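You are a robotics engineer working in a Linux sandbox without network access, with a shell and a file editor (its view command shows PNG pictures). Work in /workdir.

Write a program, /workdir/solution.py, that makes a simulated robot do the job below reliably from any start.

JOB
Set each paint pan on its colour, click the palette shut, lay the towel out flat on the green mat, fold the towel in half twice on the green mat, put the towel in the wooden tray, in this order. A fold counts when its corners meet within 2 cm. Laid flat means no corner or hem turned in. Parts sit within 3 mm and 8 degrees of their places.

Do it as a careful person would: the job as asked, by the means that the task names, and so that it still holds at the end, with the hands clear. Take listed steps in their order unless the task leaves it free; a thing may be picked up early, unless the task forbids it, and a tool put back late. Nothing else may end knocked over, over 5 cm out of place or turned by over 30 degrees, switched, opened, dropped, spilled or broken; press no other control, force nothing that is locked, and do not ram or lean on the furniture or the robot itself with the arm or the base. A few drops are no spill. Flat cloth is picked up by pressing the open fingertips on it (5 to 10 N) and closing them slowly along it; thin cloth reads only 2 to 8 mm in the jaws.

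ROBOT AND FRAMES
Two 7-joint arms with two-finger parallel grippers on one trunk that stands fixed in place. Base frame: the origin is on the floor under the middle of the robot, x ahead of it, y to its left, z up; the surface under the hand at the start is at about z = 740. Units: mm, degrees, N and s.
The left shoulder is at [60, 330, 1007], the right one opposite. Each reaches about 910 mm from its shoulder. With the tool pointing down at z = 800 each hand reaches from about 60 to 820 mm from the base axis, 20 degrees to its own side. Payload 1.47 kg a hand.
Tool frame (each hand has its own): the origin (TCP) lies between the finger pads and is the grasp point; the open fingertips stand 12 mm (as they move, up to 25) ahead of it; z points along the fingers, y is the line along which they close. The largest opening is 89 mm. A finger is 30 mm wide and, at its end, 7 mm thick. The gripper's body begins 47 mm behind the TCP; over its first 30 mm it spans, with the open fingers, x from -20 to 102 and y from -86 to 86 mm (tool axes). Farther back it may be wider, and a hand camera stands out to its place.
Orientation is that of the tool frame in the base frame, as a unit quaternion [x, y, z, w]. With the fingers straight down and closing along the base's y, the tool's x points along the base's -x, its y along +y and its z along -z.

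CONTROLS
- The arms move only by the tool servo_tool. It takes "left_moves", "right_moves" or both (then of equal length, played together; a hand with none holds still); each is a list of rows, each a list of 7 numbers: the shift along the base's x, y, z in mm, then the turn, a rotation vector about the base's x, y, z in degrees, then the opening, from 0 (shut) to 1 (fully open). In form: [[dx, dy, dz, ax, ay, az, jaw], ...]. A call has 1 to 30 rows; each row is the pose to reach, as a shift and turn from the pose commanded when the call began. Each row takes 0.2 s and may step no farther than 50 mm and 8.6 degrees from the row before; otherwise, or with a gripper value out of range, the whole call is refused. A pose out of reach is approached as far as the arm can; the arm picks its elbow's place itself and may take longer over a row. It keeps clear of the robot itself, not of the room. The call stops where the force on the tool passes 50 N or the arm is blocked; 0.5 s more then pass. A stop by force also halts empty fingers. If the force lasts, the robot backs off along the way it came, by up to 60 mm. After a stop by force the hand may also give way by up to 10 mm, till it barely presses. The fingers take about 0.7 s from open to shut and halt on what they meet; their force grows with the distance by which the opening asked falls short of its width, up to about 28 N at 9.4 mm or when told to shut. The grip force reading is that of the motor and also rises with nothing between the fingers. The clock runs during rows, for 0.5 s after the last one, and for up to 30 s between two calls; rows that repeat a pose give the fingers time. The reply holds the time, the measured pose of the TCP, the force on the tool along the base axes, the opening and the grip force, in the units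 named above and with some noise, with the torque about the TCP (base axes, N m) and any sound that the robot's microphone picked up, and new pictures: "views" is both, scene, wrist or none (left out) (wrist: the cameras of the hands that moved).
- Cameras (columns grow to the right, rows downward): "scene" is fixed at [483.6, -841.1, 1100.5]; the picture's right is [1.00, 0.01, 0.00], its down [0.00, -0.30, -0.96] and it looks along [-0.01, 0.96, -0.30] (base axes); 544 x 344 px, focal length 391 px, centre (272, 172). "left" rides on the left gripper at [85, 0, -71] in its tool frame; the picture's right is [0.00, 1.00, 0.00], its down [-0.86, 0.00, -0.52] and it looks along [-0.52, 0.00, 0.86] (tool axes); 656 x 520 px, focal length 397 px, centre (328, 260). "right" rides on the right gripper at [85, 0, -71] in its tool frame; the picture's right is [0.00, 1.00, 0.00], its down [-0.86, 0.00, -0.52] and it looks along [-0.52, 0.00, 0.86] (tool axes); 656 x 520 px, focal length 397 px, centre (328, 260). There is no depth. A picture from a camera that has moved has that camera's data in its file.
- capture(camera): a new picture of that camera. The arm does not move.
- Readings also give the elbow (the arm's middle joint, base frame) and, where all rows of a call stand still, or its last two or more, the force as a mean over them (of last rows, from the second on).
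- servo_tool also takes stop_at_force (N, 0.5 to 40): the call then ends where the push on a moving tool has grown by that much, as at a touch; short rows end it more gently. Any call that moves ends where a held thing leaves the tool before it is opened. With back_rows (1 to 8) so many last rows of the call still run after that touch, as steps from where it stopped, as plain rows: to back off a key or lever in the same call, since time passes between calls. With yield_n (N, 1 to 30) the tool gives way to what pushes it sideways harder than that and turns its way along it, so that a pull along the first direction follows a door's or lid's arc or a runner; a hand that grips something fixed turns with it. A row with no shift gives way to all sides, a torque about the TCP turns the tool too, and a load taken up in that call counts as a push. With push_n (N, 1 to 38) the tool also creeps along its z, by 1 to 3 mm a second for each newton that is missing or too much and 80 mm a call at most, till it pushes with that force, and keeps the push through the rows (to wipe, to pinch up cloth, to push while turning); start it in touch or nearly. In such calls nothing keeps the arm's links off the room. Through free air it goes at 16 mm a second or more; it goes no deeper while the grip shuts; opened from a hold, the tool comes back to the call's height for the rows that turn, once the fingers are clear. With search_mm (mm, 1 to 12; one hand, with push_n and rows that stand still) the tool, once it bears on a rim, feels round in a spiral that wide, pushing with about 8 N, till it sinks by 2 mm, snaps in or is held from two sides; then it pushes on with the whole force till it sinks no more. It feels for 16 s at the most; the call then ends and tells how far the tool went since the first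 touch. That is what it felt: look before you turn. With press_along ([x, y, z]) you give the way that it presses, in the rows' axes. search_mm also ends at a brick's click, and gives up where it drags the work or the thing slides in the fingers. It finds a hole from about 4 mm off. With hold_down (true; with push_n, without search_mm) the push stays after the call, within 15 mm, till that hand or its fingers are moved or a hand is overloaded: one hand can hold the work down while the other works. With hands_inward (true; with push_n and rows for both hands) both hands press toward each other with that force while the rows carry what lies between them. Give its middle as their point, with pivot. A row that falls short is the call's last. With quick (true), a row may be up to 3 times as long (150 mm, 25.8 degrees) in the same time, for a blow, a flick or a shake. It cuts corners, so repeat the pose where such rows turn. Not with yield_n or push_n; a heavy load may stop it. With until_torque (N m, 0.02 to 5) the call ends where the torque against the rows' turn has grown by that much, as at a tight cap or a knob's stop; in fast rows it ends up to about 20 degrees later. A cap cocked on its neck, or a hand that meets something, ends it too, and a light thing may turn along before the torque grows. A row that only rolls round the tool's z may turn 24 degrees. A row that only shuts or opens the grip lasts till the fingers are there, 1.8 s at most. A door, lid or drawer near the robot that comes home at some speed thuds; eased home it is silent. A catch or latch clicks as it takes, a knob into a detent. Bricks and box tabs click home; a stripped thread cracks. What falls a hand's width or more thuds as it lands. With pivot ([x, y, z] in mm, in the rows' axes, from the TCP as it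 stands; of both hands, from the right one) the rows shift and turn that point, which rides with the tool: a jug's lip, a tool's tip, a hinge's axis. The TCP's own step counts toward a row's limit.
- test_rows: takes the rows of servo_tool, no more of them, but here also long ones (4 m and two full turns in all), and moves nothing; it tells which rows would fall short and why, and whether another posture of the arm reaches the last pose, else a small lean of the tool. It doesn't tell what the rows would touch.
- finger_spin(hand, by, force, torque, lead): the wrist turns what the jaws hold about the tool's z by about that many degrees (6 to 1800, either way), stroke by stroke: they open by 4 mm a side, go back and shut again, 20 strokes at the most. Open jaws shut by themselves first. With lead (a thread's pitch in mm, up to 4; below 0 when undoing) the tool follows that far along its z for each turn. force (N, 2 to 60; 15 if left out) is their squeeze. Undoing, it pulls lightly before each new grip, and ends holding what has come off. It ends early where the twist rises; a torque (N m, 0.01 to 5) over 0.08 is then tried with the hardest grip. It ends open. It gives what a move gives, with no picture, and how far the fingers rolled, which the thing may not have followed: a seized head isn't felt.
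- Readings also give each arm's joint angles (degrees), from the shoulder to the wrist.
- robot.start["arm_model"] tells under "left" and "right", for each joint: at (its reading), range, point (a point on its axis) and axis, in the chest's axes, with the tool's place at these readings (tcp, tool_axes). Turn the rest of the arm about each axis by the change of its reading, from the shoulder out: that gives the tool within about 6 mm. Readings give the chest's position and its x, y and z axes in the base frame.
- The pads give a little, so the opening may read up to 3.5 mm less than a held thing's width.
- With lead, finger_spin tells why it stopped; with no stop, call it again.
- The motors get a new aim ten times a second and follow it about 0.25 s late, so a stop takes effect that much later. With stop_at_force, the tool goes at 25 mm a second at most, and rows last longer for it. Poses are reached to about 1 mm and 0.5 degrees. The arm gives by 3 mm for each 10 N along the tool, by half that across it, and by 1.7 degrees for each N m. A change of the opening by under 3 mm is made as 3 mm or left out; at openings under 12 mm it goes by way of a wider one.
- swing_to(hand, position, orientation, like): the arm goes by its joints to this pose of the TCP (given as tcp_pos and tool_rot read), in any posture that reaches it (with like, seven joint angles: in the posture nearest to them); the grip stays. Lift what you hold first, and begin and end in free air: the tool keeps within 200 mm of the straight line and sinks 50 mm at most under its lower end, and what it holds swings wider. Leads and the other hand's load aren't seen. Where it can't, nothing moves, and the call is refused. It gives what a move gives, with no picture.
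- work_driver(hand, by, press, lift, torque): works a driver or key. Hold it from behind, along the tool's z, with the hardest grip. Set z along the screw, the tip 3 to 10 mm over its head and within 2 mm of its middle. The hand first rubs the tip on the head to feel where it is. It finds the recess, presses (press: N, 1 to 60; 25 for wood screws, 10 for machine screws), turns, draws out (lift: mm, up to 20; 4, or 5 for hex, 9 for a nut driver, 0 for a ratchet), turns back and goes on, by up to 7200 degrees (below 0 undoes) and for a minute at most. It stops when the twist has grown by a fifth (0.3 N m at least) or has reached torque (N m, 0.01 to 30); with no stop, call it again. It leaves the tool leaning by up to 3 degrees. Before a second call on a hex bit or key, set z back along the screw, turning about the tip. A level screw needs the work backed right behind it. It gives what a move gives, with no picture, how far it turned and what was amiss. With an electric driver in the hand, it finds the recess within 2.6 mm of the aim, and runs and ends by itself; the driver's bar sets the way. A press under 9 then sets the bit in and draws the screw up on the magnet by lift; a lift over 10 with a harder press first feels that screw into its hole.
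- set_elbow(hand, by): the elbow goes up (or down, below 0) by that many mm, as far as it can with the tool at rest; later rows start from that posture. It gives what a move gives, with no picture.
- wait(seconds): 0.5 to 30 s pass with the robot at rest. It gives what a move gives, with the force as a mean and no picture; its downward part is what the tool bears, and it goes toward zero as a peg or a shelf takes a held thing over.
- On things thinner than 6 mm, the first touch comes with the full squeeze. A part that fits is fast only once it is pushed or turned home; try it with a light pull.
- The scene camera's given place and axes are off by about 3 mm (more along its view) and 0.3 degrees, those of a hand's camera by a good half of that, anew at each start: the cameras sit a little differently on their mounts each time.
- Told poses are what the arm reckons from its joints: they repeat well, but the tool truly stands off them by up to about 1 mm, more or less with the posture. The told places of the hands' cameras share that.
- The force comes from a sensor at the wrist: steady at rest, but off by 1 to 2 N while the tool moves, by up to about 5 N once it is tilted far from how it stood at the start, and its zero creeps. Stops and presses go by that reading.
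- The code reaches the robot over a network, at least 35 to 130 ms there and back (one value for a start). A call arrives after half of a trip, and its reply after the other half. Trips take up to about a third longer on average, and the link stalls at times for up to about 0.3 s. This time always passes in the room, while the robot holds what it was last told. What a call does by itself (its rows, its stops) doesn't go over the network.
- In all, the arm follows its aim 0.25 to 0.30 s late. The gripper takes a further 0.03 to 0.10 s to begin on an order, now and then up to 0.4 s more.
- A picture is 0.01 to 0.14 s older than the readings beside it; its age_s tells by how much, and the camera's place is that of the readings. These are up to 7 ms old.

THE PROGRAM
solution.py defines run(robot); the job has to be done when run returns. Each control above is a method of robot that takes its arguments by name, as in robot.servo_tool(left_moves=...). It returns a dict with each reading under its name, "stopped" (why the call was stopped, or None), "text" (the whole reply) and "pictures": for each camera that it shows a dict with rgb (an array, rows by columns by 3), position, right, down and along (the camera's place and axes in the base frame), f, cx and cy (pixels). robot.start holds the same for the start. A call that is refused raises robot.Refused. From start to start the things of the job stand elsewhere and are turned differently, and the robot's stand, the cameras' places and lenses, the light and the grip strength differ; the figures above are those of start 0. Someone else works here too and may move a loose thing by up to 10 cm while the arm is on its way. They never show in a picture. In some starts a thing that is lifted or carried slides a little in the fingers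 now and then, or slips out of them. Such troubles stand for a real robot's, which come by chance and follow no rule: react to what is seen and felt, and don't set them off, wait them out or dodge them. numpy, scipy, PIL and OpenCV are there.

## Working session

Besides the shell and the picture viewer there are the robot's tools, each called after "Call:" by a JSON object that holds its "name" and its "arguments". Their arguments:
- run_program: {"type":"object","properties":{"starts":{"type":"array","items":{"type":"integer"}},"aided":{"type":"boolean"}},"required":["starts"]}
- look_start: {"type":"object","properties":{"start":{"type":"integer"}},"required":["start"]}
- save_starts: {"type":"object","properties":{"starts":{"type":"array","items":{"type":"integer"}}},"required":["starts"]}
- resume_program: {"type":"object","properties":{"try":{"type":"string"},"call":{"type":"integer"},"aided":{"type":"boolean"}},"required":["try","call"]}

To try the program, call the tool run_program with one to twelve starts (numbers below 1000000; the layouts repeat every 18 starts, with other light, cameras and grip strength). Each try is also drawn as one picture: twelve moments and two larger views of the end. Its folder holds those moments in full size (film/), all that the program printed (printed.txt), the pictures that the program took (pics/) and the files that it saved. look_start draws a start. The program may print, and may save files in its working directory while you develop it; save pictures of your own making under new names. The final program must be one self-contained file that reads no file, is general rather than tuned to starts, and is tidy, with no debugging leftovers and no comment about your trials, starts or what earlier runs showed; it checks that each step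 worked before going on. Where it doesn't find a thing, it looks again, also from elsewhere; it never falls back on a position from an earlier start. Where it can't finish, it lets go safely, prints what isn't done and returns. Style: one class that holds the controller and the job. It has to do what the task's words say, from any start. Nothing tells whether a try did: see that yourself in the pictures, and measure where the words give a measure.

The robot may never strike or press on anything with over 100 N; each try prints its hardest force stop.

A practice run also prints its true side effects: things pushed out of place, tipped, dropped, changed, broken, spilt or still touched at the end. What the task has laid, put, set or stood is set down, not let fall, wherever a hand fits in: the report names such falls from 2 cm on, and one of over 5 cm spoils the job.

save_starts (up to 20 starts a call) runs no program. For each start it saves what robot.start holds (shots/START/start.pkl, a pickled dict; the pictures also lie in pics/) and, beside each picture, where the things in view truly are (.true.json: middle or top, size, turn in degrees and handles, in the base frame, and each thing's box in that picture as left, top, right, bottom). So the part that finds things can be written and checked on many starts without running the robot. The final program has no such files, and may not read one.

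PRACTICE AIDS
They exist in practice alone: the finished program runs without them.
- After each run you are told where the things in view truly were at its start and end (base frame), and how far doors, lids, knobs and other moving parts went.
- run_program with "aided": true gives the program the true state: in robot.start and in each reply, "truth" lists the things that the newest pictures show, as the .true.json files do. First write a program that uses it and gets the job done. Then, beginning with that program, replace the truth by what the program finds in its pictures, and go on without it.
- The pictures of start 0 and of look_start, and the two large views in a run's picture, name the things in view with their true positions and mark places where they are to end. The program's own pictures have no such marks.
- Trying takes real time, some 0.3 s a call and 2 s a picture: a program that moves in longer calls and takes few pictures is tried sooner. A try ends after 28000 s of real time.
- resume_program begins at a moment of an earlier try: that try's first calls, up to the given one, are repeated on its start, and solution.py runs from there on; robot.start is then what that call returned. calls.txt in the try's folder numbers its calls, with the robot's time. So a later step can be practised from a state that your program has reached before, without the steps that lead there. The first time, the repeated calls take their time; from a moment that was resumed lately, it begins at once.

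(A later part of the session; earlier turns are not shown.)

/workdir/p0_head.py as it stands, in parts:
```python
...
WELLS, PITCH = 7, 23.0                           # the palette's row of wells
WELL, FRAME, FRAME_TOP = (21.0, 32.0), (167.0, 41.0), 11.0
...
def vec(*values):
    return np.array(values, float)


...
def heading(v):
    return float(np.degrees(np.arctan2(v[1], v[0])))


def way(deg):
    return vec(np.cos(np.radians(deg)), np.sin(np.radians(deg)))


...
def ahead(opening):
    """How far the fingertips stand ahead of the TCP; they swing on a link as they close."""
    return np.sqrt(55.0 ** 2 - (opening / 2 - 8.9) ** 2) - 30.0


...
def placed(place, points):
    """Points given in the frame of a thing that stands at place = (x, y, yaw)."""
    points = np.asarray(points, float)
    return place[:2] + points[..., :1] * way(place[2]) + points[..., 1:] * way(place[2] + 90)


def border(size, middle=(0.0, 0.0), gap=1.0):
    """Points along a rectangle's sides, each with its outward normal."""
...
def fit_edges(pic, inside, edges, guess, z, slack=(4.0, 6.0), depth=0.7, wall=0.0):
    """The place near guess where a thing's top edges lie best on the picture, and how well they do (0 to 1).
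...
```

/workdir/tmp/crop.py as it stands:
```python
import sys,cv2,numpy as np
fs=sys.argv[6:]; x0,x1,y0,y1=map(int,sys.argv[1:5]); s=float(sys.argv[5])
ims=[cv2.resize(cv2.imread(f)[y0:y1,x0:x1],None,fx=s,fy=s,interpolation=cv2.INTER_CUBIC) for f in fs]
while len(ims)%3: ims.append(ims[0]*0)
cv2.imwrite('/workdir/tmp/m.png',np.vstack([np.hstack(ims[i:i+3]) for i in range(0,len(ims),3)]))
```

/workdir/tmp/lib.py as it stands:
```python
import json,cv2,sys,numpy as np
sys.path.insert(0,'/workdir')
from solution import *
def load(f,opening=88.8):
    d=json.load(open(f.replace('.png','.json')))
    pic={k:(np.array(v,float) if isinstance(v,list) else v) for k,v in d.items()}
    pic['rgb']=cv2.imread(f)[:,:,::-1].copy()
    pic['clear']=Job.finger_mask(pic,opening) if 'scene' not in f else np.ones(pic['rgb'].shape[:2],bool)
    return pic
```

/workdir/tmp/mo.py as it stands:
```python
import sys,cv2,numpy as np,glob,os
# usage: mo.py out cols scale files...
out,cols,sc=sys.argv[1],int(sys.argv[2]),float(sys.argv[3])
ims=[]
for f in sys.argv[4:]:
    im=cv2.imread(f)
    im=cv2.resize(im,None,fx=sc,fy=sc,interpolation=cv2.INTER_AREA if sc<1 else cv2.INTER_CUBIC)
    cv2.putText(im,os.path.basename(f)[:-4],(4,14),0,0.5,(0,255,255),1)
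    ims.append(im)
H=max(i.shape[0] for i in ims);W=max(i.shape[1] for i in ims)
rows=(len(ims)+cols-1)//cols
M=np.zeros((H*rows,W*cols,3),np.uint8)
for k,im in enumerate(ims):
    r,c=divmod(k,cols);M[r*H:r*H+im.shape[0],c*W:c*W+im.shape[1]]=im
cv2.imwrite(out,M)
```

```bash
cd /workdir; awk '/^near 2/{c++} c==1' runs/049_start2/printed.txt | cut -c1-120 | head -36; awk '/^near 6/{c++} c==2' runs/049_start2/printed.txt | cut -c1-120 | head -36; ls runs/049_start2/pics | grep png | tr '\n' ' '
```

```text
near 2 [550.6 -12.8 130.3] 0.62 [ 53.  90. 165.]
[27 servo t=56.2 +2.6 real 3] r 547.1 -9.2 771.2 130.5 0.1 -0.3 38.8 F[0.1,-0.1,0.5] g0 q[44,37,-12,-103]
[28 servo t=57.6 +1.4 real 2] r 547.1 -9.1 772.5 130.5 0.1 -0.3 30 F[-0.3,0.3,0.6] g26 q[44,36,-13,-103]
[29 servo t=59.8 +2.2 real 4] r 464.3 -129 800.1 90.2 0.2 -0.5 30 F[-0.3,0.1,0.1] g26 q[50,13,-23,-69]
held [ 465.1 -132.7   90.2] 0.61 palette [ 465.8 -112.7   89.8] 0.74 [-5.  -0.3 -0.2  0.   0. ] [-3.5 -0.7  0.   0.   0.
[30 servo t=61.3 +1.5 real 2] r 464.6 -131.8 786.3 89.8 0.2 -0.5 30 F[0.0,0.1,0.4] g26 q[52,15,-25,-71]
[31 servo t=62.7 +1.4 real 2] r 464.7 -131.9 781.9 89.8 0.2 -0.5 30 F[-0.5,-0.3,0.4] g26 q[51,16,-25,-71] stopped in row
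seat (0, 0) 4.4
[32 servo t=63.9 +1.2 real 2] r 464.7 -133.1 787.2 89.8 0.1 -0.1 30 F[-0.1,-0.3,-0.2] g26 q[51,15,-25,-72]
[33 servo t=65.3 +1.4 real 2] r 465.1 -133.1 782.3 89.8 0.1 -0.1 30 F[-0.3,-0.1,0.8] g26 q[51,16,-24,-72] stopped in row
seat (-1.2, 0) 4.8
[34 servo t=66.5 +1.2 real 2] r 465.1 -131 787.3 89.8 -0.4 0.6 30 F[-0.3,0.1,-0.3] g26 q[50,15,-24,-73]
[35 servo t=67.7 +1.2 real 2] r 465 -131 782.5 89.8 -0.4 0.6 30 F[-0.5,0.1,0.6] g26 q[50,16,-24,-73] stopped in row 3 (r
seat (1.2, 0) 5.0
[36 servo t=68.9 +1.2 real 2] r 464 -132.3 787.3 89.7 0.2 -0.5 30 F[-0.2,0.1,0.1] g25 q[51,15,-24,-71]
[37 servo t=70.3 +1.4 real 2] r 464 -132.1 782.2 89.7 0.2 -0.5 30 F[-0.3,0.4,1.1] g25 q[51,16,-24,-71] stopped in row 4 
seat (0, 1.2) 4.7
[38 servo t=71.5 +1.2 real 2] r 466.2 -133 786.6 89.8 0.1 0.2 30 F[-0.2,-0.3,0.4] g26 q[50,15,-24,-72]
[39 servo t=72.9 +1.4 real 2] r 466 -132.6 782.8 89.7 0.1 0.2 30 F[-0.2,0.2,1.3] g26 q[50,16,-23,-72] stopped in row 4 (
seat (0, -1.2) 5.3
[40 servo t=74.1 +1.2 real 2] r 465.9 -135 786.8 89.7 0.1 0.2 30 F[-0.2,0.2,-0.1] g26 q[50,15,-24,-72]
[41 servo t=75.4 +1.3 real 2] r 466 -133.6 782.7 89.7 0.1 0.2 30 F[-0.8,0.0,0.8] g26 q[50,16,-23,-72] stopped in row 4 (
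seat (-2.4, 0) 5.2
[42 servo t=76.6 +1.2 real 2] r 464.8 -130.6 786.4 89.8 0.2 -0.3 30 F[-0.4,-0.6,0.0] g26 q[50,15,-24,-71]
[43 servo t=77.9 +1.3 real 2] r 464.4 -130.9 782.7 89.8 0.2 -0.3 30 F[-0.1,0.0,0.9] g26 q[50,16,-23,-71] stopped in row 
seat (2.4, 0) 5.2
[44 servo t=79.0 +1.1 real 2] r 464 -133.4 787.2 89.8 -0.3 0.3 30 F[0.1,0.0,-0.1] g26 q[49,15,-23,-72]
[45 servo t=80.4 +1.4 real 2] r 464 -133.4 782.9 89.8 -0.3 0.2 30 F[-0.3,0.1,0.8] g26 q[49,16,-23,-72] stopped in row 4 
seat (-1.6, 1.8) 5.4
[46 servo t=81.6 +1.2 real 2] r 466.6 -130.9 786.4 89.8 0.2 -0.3 30 F[-0.3,0.1,-0.2] g26 q[50,15,-23,-71]
[47 servo t=82.8 +1.2 real 2] r 466.6 -131.6 782.3 89.8 0.2 -0.3 30 F[-0.5,0.1,-0.1] g26 q[49,16,-23,-71] stopped in row
seat (1.6, -1.8) 4.8
MISHAP it does not go in
[48 servo t=84.8 +2.0 real 3] r 547.5 -9.1 799.7 129.9 -0.4 0.2 30 F[-0.1,-0.4,-0.1] g25 q[42,33,-11,-102]
[49 servo t=87.4 +2.6 real 4] r 547.9 -8.4 772.9 129.9 -0.3 0.2 30 F[-0.4,-0.2,0.2] g26 q[43,36,-11,-103]
[50 servo t=88.8 +1.4 real 2] r 547 -9.5 816.8 130.5 -0.4 0.3 39.2 F[-0.5,-0.1,0.1] g0 q[43,32,-12,-102]
near 6 [615.5 -73.7  62.7] 0.64 [221. 192.  62.]
[92 servo t=172.4 +3.4 real 3] r 616 -73.5 771.8 62.9 -0.1 -0.1 39.6 F[-0.5,-0.4,-0.1] g0 q[30,41,-6,-41]
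[93 servo t=173.6 +1.2 real 1] r 616 -73.5 772 62.4 0.1 -0.1 30 F[-0.2,-0.3,0.1] g26 q[30,41,-6,-41]
[94 servo t=175.3 +1.7 real 3] r 466.1 -39 800.4 89.1 0.2 -0.1 30 F[-0.3,0.0,-0.4] g26 q[37,19,-1,-53]
held [466.6 -39.4  89.1] 0.62 palette [ 465.5 -112.1   89.2] 0.41 [-0.4  0.4  0.3  0.   0. ] [-0.3 -0.4  0.   0.   0. ]
[95 servo t=176.7 +1.4 real 2] r 466.2 -42.9 787 89.1 0.2 -0 30 F[-0.5,-0.3,-0.1] g26 q[36,21,-1,-54]
[96 servo t=178.2 +1.5 real 2] r 466.6 -42.5 782.2 89.1 0.3 -0 30 F[-0.5,0.5,0.3] g25 q[36,21,-1,-54] stopped in row 4 (
seat (0, 0) 4.7
[97 servo t=179.3 +1.1 real 2] r 465.5 -44.3 786.6 89.1 -0.2 -0.1 30 F[-0.4,0.0,-0.3] g27 q[36,21,-1,-54]
[98 servo t=180.5 +1.2 real 2] r 465.4 -44.2 783.1 89.1 -0.2 -0.1 30 F[-0.2,-0.3,0.1] g26 q[36,21,-1,-54] stopped in row
seat (-1.2, 0) 5.6
[99 servo t=181.7 +1.2 real 2] r 466.7 -41.7 786.9 89.1 -0.2 -0.1 30 F[-0.4,0.0,-0.4] g25 q[36,21,0,-54]
[100 servo t=183.2 +1.5 real 2] r 467 -41.1 782.2 89.1 -0.2 -0.1 30 F[-0.3,-0.3,0.4] g26 q[36,22,0,-54] stopped in row 4
seat (1.2, 0) 4.7
[101 servo t=184.3 +1.1 real 1] r 464.8 -43.3 786.4 89.6 0.3 -0 30 F[-0.5,-0.5,-0.4] g26 q[36,20,0,-54]
[102 servo t=185.8 +1.5 real 2] r 465.5 -42.8 782 89.6 0.5 -0 30 F[-0.3,-0.1,0.6] g26 q[36,21,0,-54] stopped in row 4 (r
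seat (0, 1.2) 4.5
[103 servo t=187.0 +1.2 real 1] r 466.1 -43 786.7 89.1 -0.1 -0.1 30 F[-0.5,0.0,-0.1] g26 q[35,21,0,-54]
[104 servo t=188.5 +1.5 real 3] r 466.7 -43.2 782.2 89.1 -0 -0.2 30 F[-0.5,-0.1,0.8] g26 q[35,21,0,-54] stopped in row 4
seat (0, -1.2) 4.7
[105 servo t=189.7 +1.2 real 2] r 465.5 -45.5 787.1 89.1 -0.1 0.4 30 F[-0.3,0.0,0.0] g26 q[35,20,0,-54]
[106 servo t=190.9 +1.2 real 2] r 465.8 -45.1 783.1 89.1 -0.1 0.4 30 F[-0.2,-0.4,0.1] g26 q[35,21,0,-54] stopped in row 
seat (-2.4, 0) 5.6
[107 servo t=192.1 +1.2 real 1] r 465.6 -41.4 786.9 89.1 -0.1 -0.1 30 F[-0.7,-0.4,-0.5] g26 q[35,21,0,-53]
[108 servo t=193.4 +1.3 real 2] r 465.7 -41.1 782.3 89.1 -0.1 -0.1 30 F[-0.5,-0.5,-0.2] g25 q[35,21,0,-53] stopped in ro
seat (2.4, 0) 4.8
[109 servo t=194.6 +1.2 real 2] r 464.8 -44.2 787 89.1 -0.1 -0.1 30 F[-0.4,-0.1,-0.3] g26 q[35,20,0,-54]
[110 servo t=195.8 +1.2 real 3] r 465.2 -44.1 783.3 89.1 -0.1 -0.1 30 F[-0.2,-0.1,0.3] g26 q[35,21,0,-54] stopped in row
seat (-1.6, 1.8) 5.8
[111 servo t=197.0 +1.2 real 2] r 467.2 -40.7 786.5 89.6 -0.1 -0.1 30 F[-0.6,-0.2,0.4] g26 q[35,21,0,-54]
[112 servo t=198.3 +1.3 real 2] r 467.4 -41.2 782.9 89.6 -0.1 -0.1 30 F[-0.8,-0.3,0.1] g26 q[35,21,0,-54] stopped in row
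seat (1.6, -1.8) 5.4
MISHAP it does not go in
[113 servo t=200.0 +1.7 real 2] r 615.6 -73.9 800.3 62.5 0.4 -0 30 F[-1.3,-0.7,-0.1] g26 q[29,38,-5,-40]
[114 servo t=202.6 +2.6 real 4] r 615 -73.4 772.1 62.5 0.4 0.1 30 F[-0.5,0.0,0.5] g26 q[29,40,-5,-40]
[115 servo t=203.9 +1.3 real 2] r 615 -73.9 817.2 62.5 0.5 0.1 38.8 F[-0.6,-0.2,-0.2] g0 q[29,36,-5,-40]
000_left.png 000_right.png 000_scene.png 002_left.png 005_right.png 007_right.png 008_right.png 010_right.png 011_right.png 015_right.png 020_right.png 024_right.png 034_right.png 038_right.png 067_right.png 069_right.png 070_right.png 074_right.png 079_right.png 083_right.png 088_right.png 092_right.png 097_right.png 100_right.png 105_right.png 107_right.png 109_right.png 111_right.png 112_right.png 113_right.png 115_right.png 116_right.png 117_right.png 121_right.png 147_right.png 148_right.png 149_right.png 151_right.png 153_right.png 154_right.png 155_right.png 156_right.png 160_right.png 185_right.png 188_right.png 189_right.png 190_right.png 191_right.png 192_right.png 193_right.png 194_right.png 198_right.png 223_right.png 224_right.png 225_right.png 226_right.png 227_right.png 229_right.png 230_right.png 233_right.png 258_right.png 259_right.png 260_right.png 261_right.png 263_right.png 264_right.png 266_right.png 267_right.png 270_right.png 294_right.png 296_right.png 297_right.png 298_right.png 300_right.png 301_right.png 302_right.png 303_right.png 306_right.png 331_right.png 333_right.png 334_right.png 
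```

```bash
cd /workdir/runs/049_start2/pics; python3 /workdir/tmp/crop.py 240 416 200 400 2.2 038_right.png 074_right.png 121_right.png 160_right.png 198_right.png 233_right.png
```

```text
(no output)
```

View /workdir/tmp/m.png

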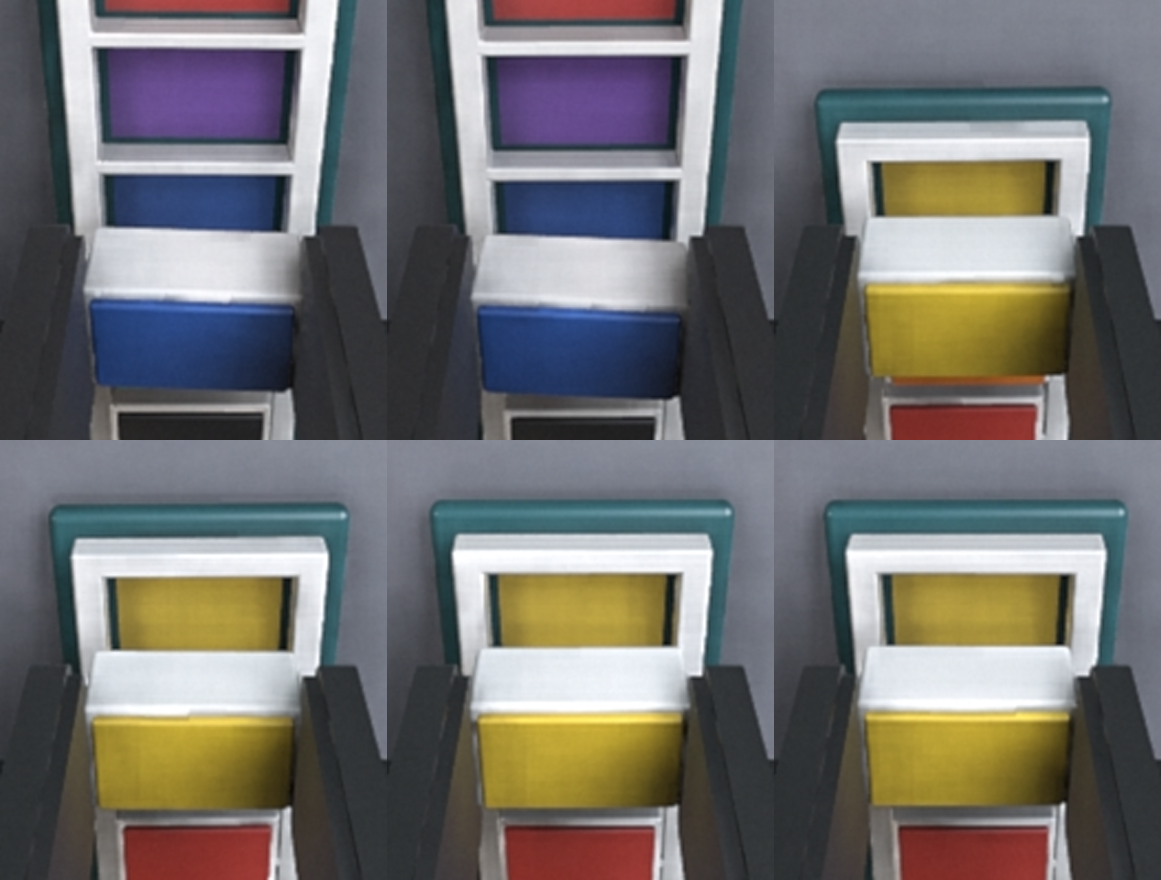

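```bash
cd /workdir; ls runs/049_start1/pics | grep png | tr '\n' ' '; echo; ls runs/049_start4/pics | grep png | tr '\n' ' '; python3 - <<'E'
import glob,json
for s in (1,4):
    for f in sorted(glob.glob(f'/workdir/runs/049_start{s}/pics/*right.json'))[-28 if s==1 else -6:][:9]:
        d=json.load(open(f)); print(s,f[-14:],[round(v) for v in d['position']])
E
```

```text
000_left.png 000_right.png 000_scene.png 002_left.png 005_right.png 007_right.png 008_right.png 009_right.png 013_right.png 018_right.png 022_right.png 027_right.png 031_right.png 036_right.png 040_right.png 045_right.png 049_right.png 054_right.png 058_right.png 068_right.png 072_right.png 083_right.png 085_right.png 087_right.png 088_right.png 093_right.png 099_right.png 101_right.png 102_right.png 107_right.png 113_right.png 114_right.png 115_right.png 120_right.png 126_right.png 128_right.png 129_right.png 130_right.png 135_right.png 141_right.png 142_right.png 143_right.png 148_right.png 154_right.png 155_right.png 
000_left.png 000_right.png 000_scene.png 002_left.png 005_right.png 007_right.png 008_right.png 010_right.png 014_right.png 019_right.png 023_right.png 028_right.png 032_right.png 037_right.png 041_right.png 046_right.png 050_right.png 055_right.png 059_right.png 064_right.png 068_right.png 075_right.png 076_right.png 077_right.png 082_right.png 084_right.png 095_right.png 1 054_right.json [726, -243, 894]
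1 058_right.json [528, 16, 872]
1 068_right.json [723, -3, 894]
1 072_right.json [529, 37, 872]
1 083_right.json [501, -120, 971]
1 085_right.json [607, -229, 1141]
1 087_right.json [606, -228, 1142]
1 088_right.json [688, -334, 896]
1 093_right.json [592, -26, 874]
4 075_right.json [454, -124, 971]
4 076_right.json [562, -185, 1141]
4 077_right.json [648, -297, 897]
4 082_right.json [540, -28, 875]
4 084_right.json [407, -26, 875]
4 095_right.json [528, -185, 1128]
```

```bash
cd /workdir; python3 tmp/mo.py tmp/m.png 2 0.9 runs/049_start1/pics/083_right.png runs/049_start1/pics/093_right.png runs/049_start4/pics/082_right.png runs/049_start4/pics/084_right.png
```

```text
(no output)
```

View /workdir/tmp/m.png

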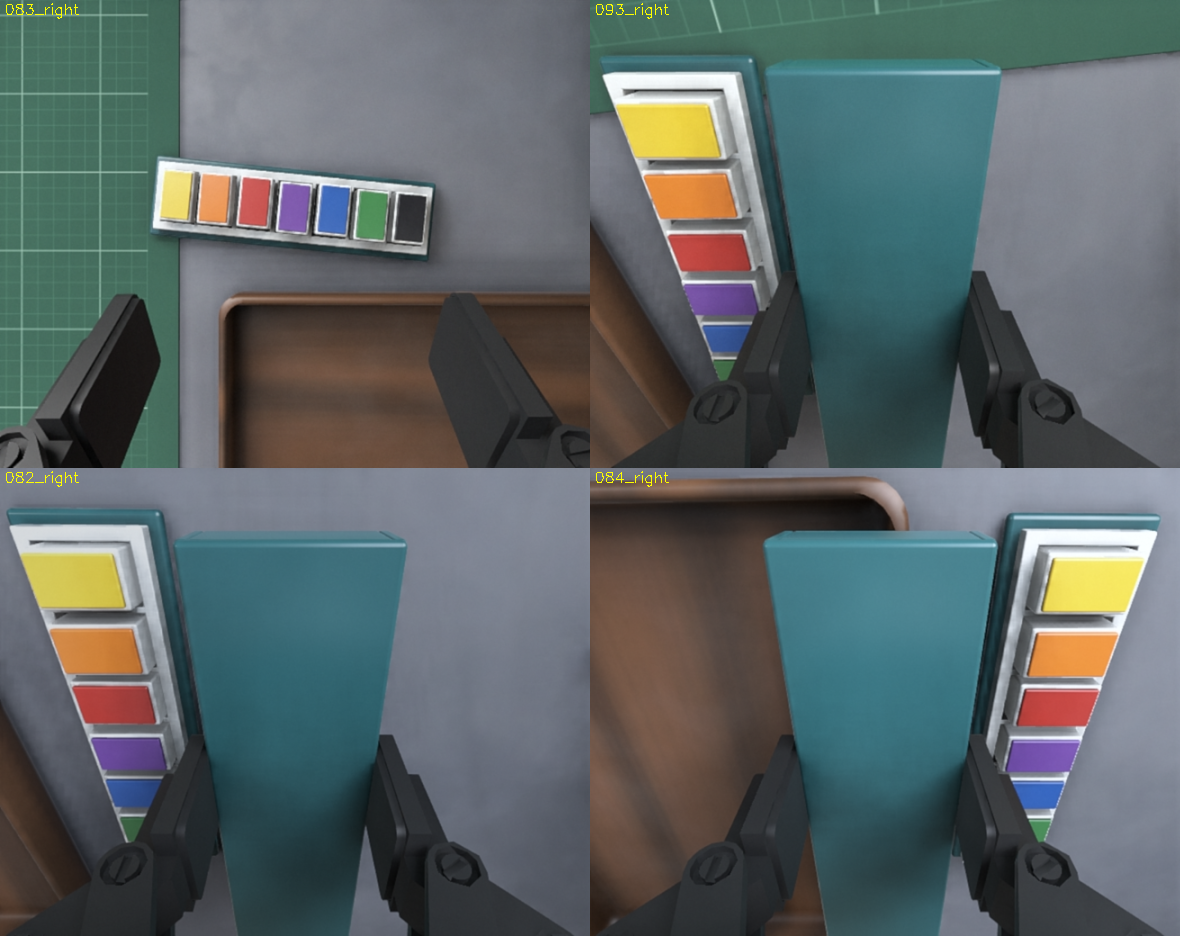

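```bash
cd /workdir; cat > tmp/t6.py <<'E'
import sys; sys.path.insert(0,'tmp')
from lib import *
def fitp(pic, guess, filled, wall, slack=(4.0,2.0)):
    edges = [border(FRAME, gap=2.0)] + [border(WELL, (PITCH * (k - WELLS // 2), 0), 2.0) * (1, 1, -1, -1) for k in range(filled,WELLS)]
    edges = np.concatenate(edges)
    white = np.log(pic['rgb'].min(2) + 25.0) / 0.6
    return fit_edges(pic, white, edges, guess, 751, slack, wall=wall)
for s,g,L in ((1,(516,-116,84.5),[('007',0,88),('013',0,30),('022',1,30),('031',2,30),('040',3,30),('049',4,30),('058',5,30),('072',6,30),('083',7,88),('093',7,50)]),
            (4,(471,-123,89),[('007',0,88),('014',0,30),('023',1,30),('032',2,30),('041',3,30),('050',4,30),('059',5,30),('068',6,30),('075',7,88),('082',7,50),('084',7,50)]),
            (2,(465,-111,90),[('007',0,88),('015',0,30),('024',1,30),('038',2,30),('067',2,88),('074',2,30),('083',3,30),('092',4,30),('100',5,30),('107',6,88),('121',6,30),('160',6,30)])):
    for n,k,o in L:
        pic=load(f'runs/049_start{s}/pics/{n}_right.png',o)
        print(s,n,k,*[(p.round(1).tolist(),round(float(sc),2)) for p,sc in (fitp(pic,vec(*g),k,w) for w in (0,6))])
E
python3 tmp/t6.py
```

```text
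1 007 0 ([516.5, -116.3, 84.5], 0.72) ([516.5, -116.3, 84.4], 0.7)
1 013 0 ([515.7, -116.4, 84.5], 0.68) ([515.7, -116.5, 84.5], 0.71)
1 022 1 ([515.5, -116.5, 84.5], 0.64) ([515.5, -116.5, 84.6], 0.68)
1 031 2 ([515.2, -116.8, 84.4], 0.6) ([515.2, -116.9, 84.5], 0.64)
1 040 3 ([515.5, -116.5, 84.3], 0.58) ([515.5, -116.7, 84.3], 0.63)
1 049 4 ([515.3, -117.7, 84.3], 0.52) ([515.3, -117.7, 84.4], 0.56)
1 058 5 ([515.3, -119.5, 84.5], 0.56) ([515.3, -119.3, 84.5], 0.67)
1 072 6 ([515.3, -119.6, 84.5], 0.5) ([515.3, -119.7, 84.6], 0.54)
1 083 7 ([516.5, -116.6, 84.5], 0.68) ([516.5, -116.6, 84.5], 0.68)
1 093 7 ([512.4, -116.6, 85.0], 0.51) ([512.3, -117.1, 85.1], 0.61)
4 007 0 ([473.0, -124.1, 88.7], 0.72) ([473.1, -124.2, 88.7], 0.71)
4 014 0 ([469.4, -122.9, 88.6], 0.73) ([469.3, -123.0, 88.7], 0.78)
4 023 1 ([469.4, -122.7, 88.7], 0.71) ([469.4, -122.6, 88.8], 0.82)
4 032 2 ([469.8, -123.1, 88.9], 0.7) ([469.8, -122.8, 88.9], 0.78)
4 041 3 ([469.7, -122.5, 88.8], 0.71) ([469.6, -122.8, 88.8], 0.76)
4 050 4 ([469.9, -123.2, 88.8], 0.7) ([469.8, -123.2, 88.8], 0.75)
4 059 5 ([469.8, -123.1, 88.8], 0.68) ([469.8, -122.8, 88.9], 0.74)
4 068 6 ([470.1, -123.8, 88.8], 0.64) ([470.1, -123.6, 88.8], 0.71)
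4 075 7 ([473.4, -123.1, 88.8], 0.72) ([473.4, -123.1, 88.8], 0.72)
4 082 7 ([468.9, -121.2, 88.9], 0.62) ([469.0, -122.3, 88.9], 0.71)
4 084 7 ([471.2, -122.2, 89.1], 0.47) ([471.2, -122.2, 89.1], 0.49)
2 007 0 ([464.9, -110.8, 89.9], 0.85) ([465.0, -110.8, 90.0], 0.87)
2 015 0 ([465.7, -112.3, 90.1], 0.75) ([465.6, -112.6, 90.0], 0.8)
2 024 1 ([465.6, -111.7, 89.9], 0.77) ([465.5, -111.8, 89.8], 0.8)
2 038 2 ([465.8, -112.8, 89.9], 0.73) ([465.7, -112.9, 89.7], 0.78)
2 067 2 ([464.8, -110.5, 89.8], 0.87) ([464.8, -110.5, 89.8], 0.88)
2 074 2 ([465.8, -112.4, 89.6], 0.74) ([465.7, -112.5, 89.7], 0.79)
2 083 3 ([466.3, -111.1, 89.6], 0.74) ([466.2, -111.2, 89.6], 0.78)
2 092 4 ([466.0, -111.7, 89.6], 0.72) ([465.9, -111.8, 89.6], 0.81)
2 100 5 ([465.7, -111.3, 89.6], 0.69) ([465.7, -111.4, 89.6], 0.78)
2 107 6 ([465.1, -110.5, 89.6], 0.85) ([465.1, -110.5, 89.6], 0.84)
2 121 6 ([465.9, -112.3, 89.5], 0.64) ([465.9, -112.4, 89.6], 0.65)
2 160 6 ([466.0, -112.8, 89.4], 0.64) ([465.9, -112.6, 89.5], 0.66)
```

```bash
cd /workdir; grep -n -B12 -A22 "^seat (1.2, 0) 2.5" runs/049_start5/printed.txt | grep -v -E "^[0-9]+.pan " | cut -c1-175; grep -E "^(seat|near|held)" runs/049_start3/printed.txt | cut -c1-130 | sed -n 18,36p
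```

```text
81-[37 servo t=79.4 +3.5 real 4] r 482.5 -244.2 771.4 70.5 0.3 -0.2 38.8 F[0.0,-0.3,0.2] g0 q[39,15,-27,-68]
82-[38 servo t=80.6 +1.2 real 1] r 482.9 -245.2 772.4 70.5 0.3 -0.2 30 F[0.0,-0.5,0.2] g28 q[39,15,-27,-68]
83-[39 servo t=82.4 +1.8 real 4] r 463.9 -82.8 799.6 90.2 0.2 -0.2 30 F[0.4,-0.8,-0.1] g28 q[48,16,-17,-63]
84-held [462.6 -84.1  90.2] 0.59 palette [ 463.3 -110.1   90.1] 0.7 [-4.2  0.6 -0.   0.   0. ] [-1.2  1.4  0.   0.   0. ]
85-[40 servo t=84.0 +1.6 real 2] r 464.5 -85.8 786.5 90 0.2 -0.2 30 F[0.3,-0.3,0.1] g28 q[50,18,-19,-65]
86-[41 servo t=85.1 +1.1 real 2] r 464.8 -85.8 785.9 90.2 0.2 -0.2 30 F[-0.1,-0.3,0.0] g28 q[50,18,-18,-65] stopped in row 3 (right hand): the force on the tool changed by as 
87-seat (0, 0) 8.4
88-[42 servo t=86.3 +1.2 real 2] r 465.1 -87.3 787.1 90.2 -0.2 -0 30 F[0.0,-0.4,0.0] g28 q[49,18,-18,-66]
89-[43 servo t=87.4 +1.1 real 2] r 465.2 -87.4 785.9 90.2 -0.2 -0 30 F[0.0,-0.7,0.6] g28 q[49,18,-18,-66] stopped in row 2 (right hand): the force on the tool changed by as mu
90-seat (-1.2, 0) 8.4
91-[44 servo t=88.8 +1.4 real 2] r 464.2 -84.4 786.3 90.2 -0.2 -0 30 F[0.3,-0.5,-0.2] g28 q[49,18,-18,-66]
92-[45 servo t=90.3 +1.5 real 3] r 464.5 -84.4 780 90.1 0.3 0.2 30 F[0.0,-0.4,0.0] g28 q[49,19,-18,-66] stopped in row 4 (right hand): the force on the tool changed by as muc
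93:seat (1.2, 0) 2.5
94-[46 servo t=91.8 +1.5 real 2] r 463.3 -84.7 824.6 90.1 0.3 0.2 38.8 F[-0.2,-0.3,-0.3] g0 q[50,13,-19,-63]
95-[47 servo t=93.4 +1.6 real 2] r 588.9 -6.3 822.1 81.2 -0.4 -0 38.8 F[0.3,-0.1,0.3] g0 q[43,39,-16,-57]
96-near 5 [589.2  -6.8  81.4] 0.67 [235. 144.  63.]
97-[48 servo t=96.1 +2.7 real 3] r 589.7 -2.5 771.6 81.2 -0.3 0 38.8 F[0.0,-0.6,0.3] g0 q[44,44,-16,-58]
98-[49 servo t=97.3 +1.2 real 1] r 589.6 -2.6 772.7 81.2 -0.3 0 18.1 F[0.2,-0.2,0.3] g0 q[44,44,-16,-58]
99-MISHAP the fingers do not hold it
100-[50 servo t=98.7 +1.4 real 1] r 589.2 -2.3 817.4 81.2 -0.1 0.2 38.8 F[0.0,-0.6,-0.3] g0 q[44,40,-17,-57]
101-[51 servo t=99.8 +1.1 real 1] r 589 -3.3 876.6 81.2 -0.3 0 38.8 F[0.0,-0.6,-0.6] g0 q[44,35,-17,-56]
102-[52 servo t=102.8 +3.0 real 4] r 411.7 -110.5 865.1 -0.1 31.1 0.1 88.7 F[-0.1,-1.3,-0.5] g0 q[68,-12,-34,93]
103-palette [ 463.7 -108.9   89.9] 0.68
104-well 0 [ 0.2 -0.9 -0.2] 0.71 [46. 47. 55.] 201.0 0.3
105-well 1 [ 0.8 -2.   0.1] 0.67 [ 77. 143.  96.] 219.0 0.1
106-well 2 [ 0.9 -1.7  1.5] 0.59 [ 62. 108. 198.] 220.0 0.0
107-well 3 [ 0.2 -1.8 -0. ] 0.71 [125.  92. 185.] 233.0 0.1
108-well 4 [ 0.2 -1.5 -0.1] 0.72 [197.  88.  91.] 221.0 0.0
109-well 5 [-0.4 -3.2  6.1] 0.15 [204. 131.  79.] 79.5 0.0
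110-well 6 [-0.5 -2.8  2.7] 0.12 [210. 187.  85.] 74.0 0.1
111-[53 servo t=104.7 +1.9 real 3] r 524.6 -102.3 1035.3 -0.2 31 0.3 88.7 F[0.1,-1.1,-0.2] g0 q[75,-13,-41,55]
112-[54 swing t=106.5 +1.8 real 2] r 524.5 -102.3 1035.4 -0.2 31 0.3 88.7 F[0.2,-1.1,-0.1] g0 q[27,-10,2,46]
near 5 [ 525.9 -108.8  117.8] 0.54 [254. 159.  67.]
held [ 465.8 -164.4   90.2] 0.48 palette [ 465.9 -208.7   90.2] 0.52 [-5.1  0.2  0.2  0.   0. ] [-6.3 -0.3  0.   0.   0. ]
seat (0, 0) 3.8
seat (-1.2, 0) -0.5
near 6 [ 545.4 -156.8   76.3] 0.64 [255. 255. 107.]
held [ 466.3 -139.9   90. ] 0.57 palette [ 467.5 -208.3   91. ] 0.37 [-4.3  0.2  0.1  0.   0. ] [-4.2 -0.7  0.   0.   0. ]
seat (0, 0) 4.7
seat (-1.2, 0) 5.8
seat (1.2, 0) 4.6
seat (0, 1.2) 5.3
seat (0, -1.2) 5.4
seat (-2.4, 0) 5.5
seat (2.4, 0) 5.0
seat (-1.6, 1.8) 5.6
seat (1.6, -1.8) 5.6
near 6 [ 545.7 -157.3   76. ] 0.65 [255. 254. 102.]
held [ 465.  -136.7   90.2] 0.54 palette [ 467.1 -206.8   90.3] 0.37 [-4.4 -0.2 -0.1  0.   0. ] [-4.  -0.6  0.   0.   0. ]
seat (0, 0) -0.1
held [ 532.9 -205.8   90.2] 0.72 palette [ 466.  -206.3   89.8] 0.3 [-14.1   0.   -0.2   0.    0. ] [-13.8  -0.7   0.2   0.    0. 
```

```bash
cd /workdir; cat > tmp/t5.py <<'E'
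import sys; sys.path.insert(0,'tmp')
from lib import *
import re,glob,json
def side(pic,guess,z,slack):
    edges = np.array([row for y in np.linspace(-11, 11, 12) for row in ((8.3, y, 1, 0, 0), (7.0, y, -1, 0, 13.6))]
                         + [(8.0, 15 * s, 0, s, h) for h in np.linspace(7, 13, 7) for s in (-1, 1)])
    white=np.log(pic['rgb'].min(2)+25.0)/0.4
    return fit_edges(dict(pic,clear=True),white,edges[:,:4],guess,z+edges[:,4],slack,0.5)
for s in (2,5,3):
  for f in sorted(glob.glob(f'runs/049_start{s}/pics/*right.png'))[:36]:
    pic=load(f,30)
    if abs(pic['position'][2]-871.5)>1.6: continue
    yaw=heading(-pic['along'][:2]); t=pic['position'][:2]-85*way(yaw); z=pic['position'][2]-71-ahead(30)-7.5
    g=vec(*placed(vec(*t,yaw),(-3,0)),yaw)
    R=[side(pic,g,z+dz,(7.,6.)) for dz in (2,0,-2,-4,-6)]
    p=R[1][0]
    print(s,f[-13:-10],placed(vec(0,0,-yaw),p[:2]-t).round(1),round(p[2]-yaw,1),[round(float(r[1]),2) for r in R])
E
python3 tmp/t5.py
```

```text
2 015 [-0.7  0.2] -0.5 [0.63, 0.66, 0.67, 0.65, 0.6]
2 024 [-2.1 -0.1] 0.7 [0.61, 0.62, 0.65, 0.62, 0.57]
2 038 [-4.3  0.5] -2.7 [0.59, 0.63, 0.61, 0.55, 0.51]
2 074 [-3.3  0.5] -3.0 [0.58, 0.6, 0.61, 0.57, 0.51]
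2 083 [-2.7  0.1] 0.4 [0.61, 0.61, 0.64, 0.62, 0.57]
2 092 [-4.5  0.4] -2.0 [0.59, 0.62, 0.62, 0.58, 0.54]
2 100 [-2.4 -0. ] 1.3 [0.6, 0.59, 0.64, 0.63, 0.57]
2 121 [0.3 0.8] -0.6 [0.62, 0.62, 0.63, 0.62, 0.56]
5 015 [2.  0.6] -0.5 [0.65, 0.67, 0.69, 0.66, 0.6]
5 024 [-3.8  0.4] 0.0 [0.54, 0.62, 0.62, 0.58, 0.59]
5 033 [-3.6  0.3] 1.4 [0.54, 0.64, 0.64, 0.61, 0.58]
5 042 [-2.4  0.4] 0.8 [0.53, 0.62, 0.64, 0.6, 0.59]
5 051 [-1.2  0.5] -0.2 [0.58, 0.58, 0.65, 0.64, 0.59]
5 076 [-2.5  0.3] 1.4 [0.56, 0.57, 0.63, 0.62, 0.55]
5 090 [ 0.1 -0.4] 0.3 [0.6, 0.59, 0.65, 0.65, 0.59]
3 016 [1.6 0.3] 0.0 [0.62, 0.65, 0.66, 0.63, 0.56]
3 030 [-4.5 -0.3] 1.5 [0.53, 0.58, 0.61, 0.58, 0.53]
3 039 [-4.6  0.1] 0.5 [0.56, 0.63, 0.63, 0.58, 0.54]
3 048 [-4.   0.1] 0.2 [0.54, 0.58, 0.61, 0.58, 0.52]
3 057 [-4.2  0.2] -1.7 [0.54, 0.58, 0.55, 0.48, 0.47]
3 066 [-6.3 -0. ] 2.1 [0.48, 0.48, 0.46, 0.46, 0.33]
3 077 [-3.9  0.1] 0.2 [0.54, 0.55, 0.58, 0.56, 0.51]
3 111 [-3.5  1.9] 0.7 [0.53, 0.52, 0.55, 0.54, 0.51]
```

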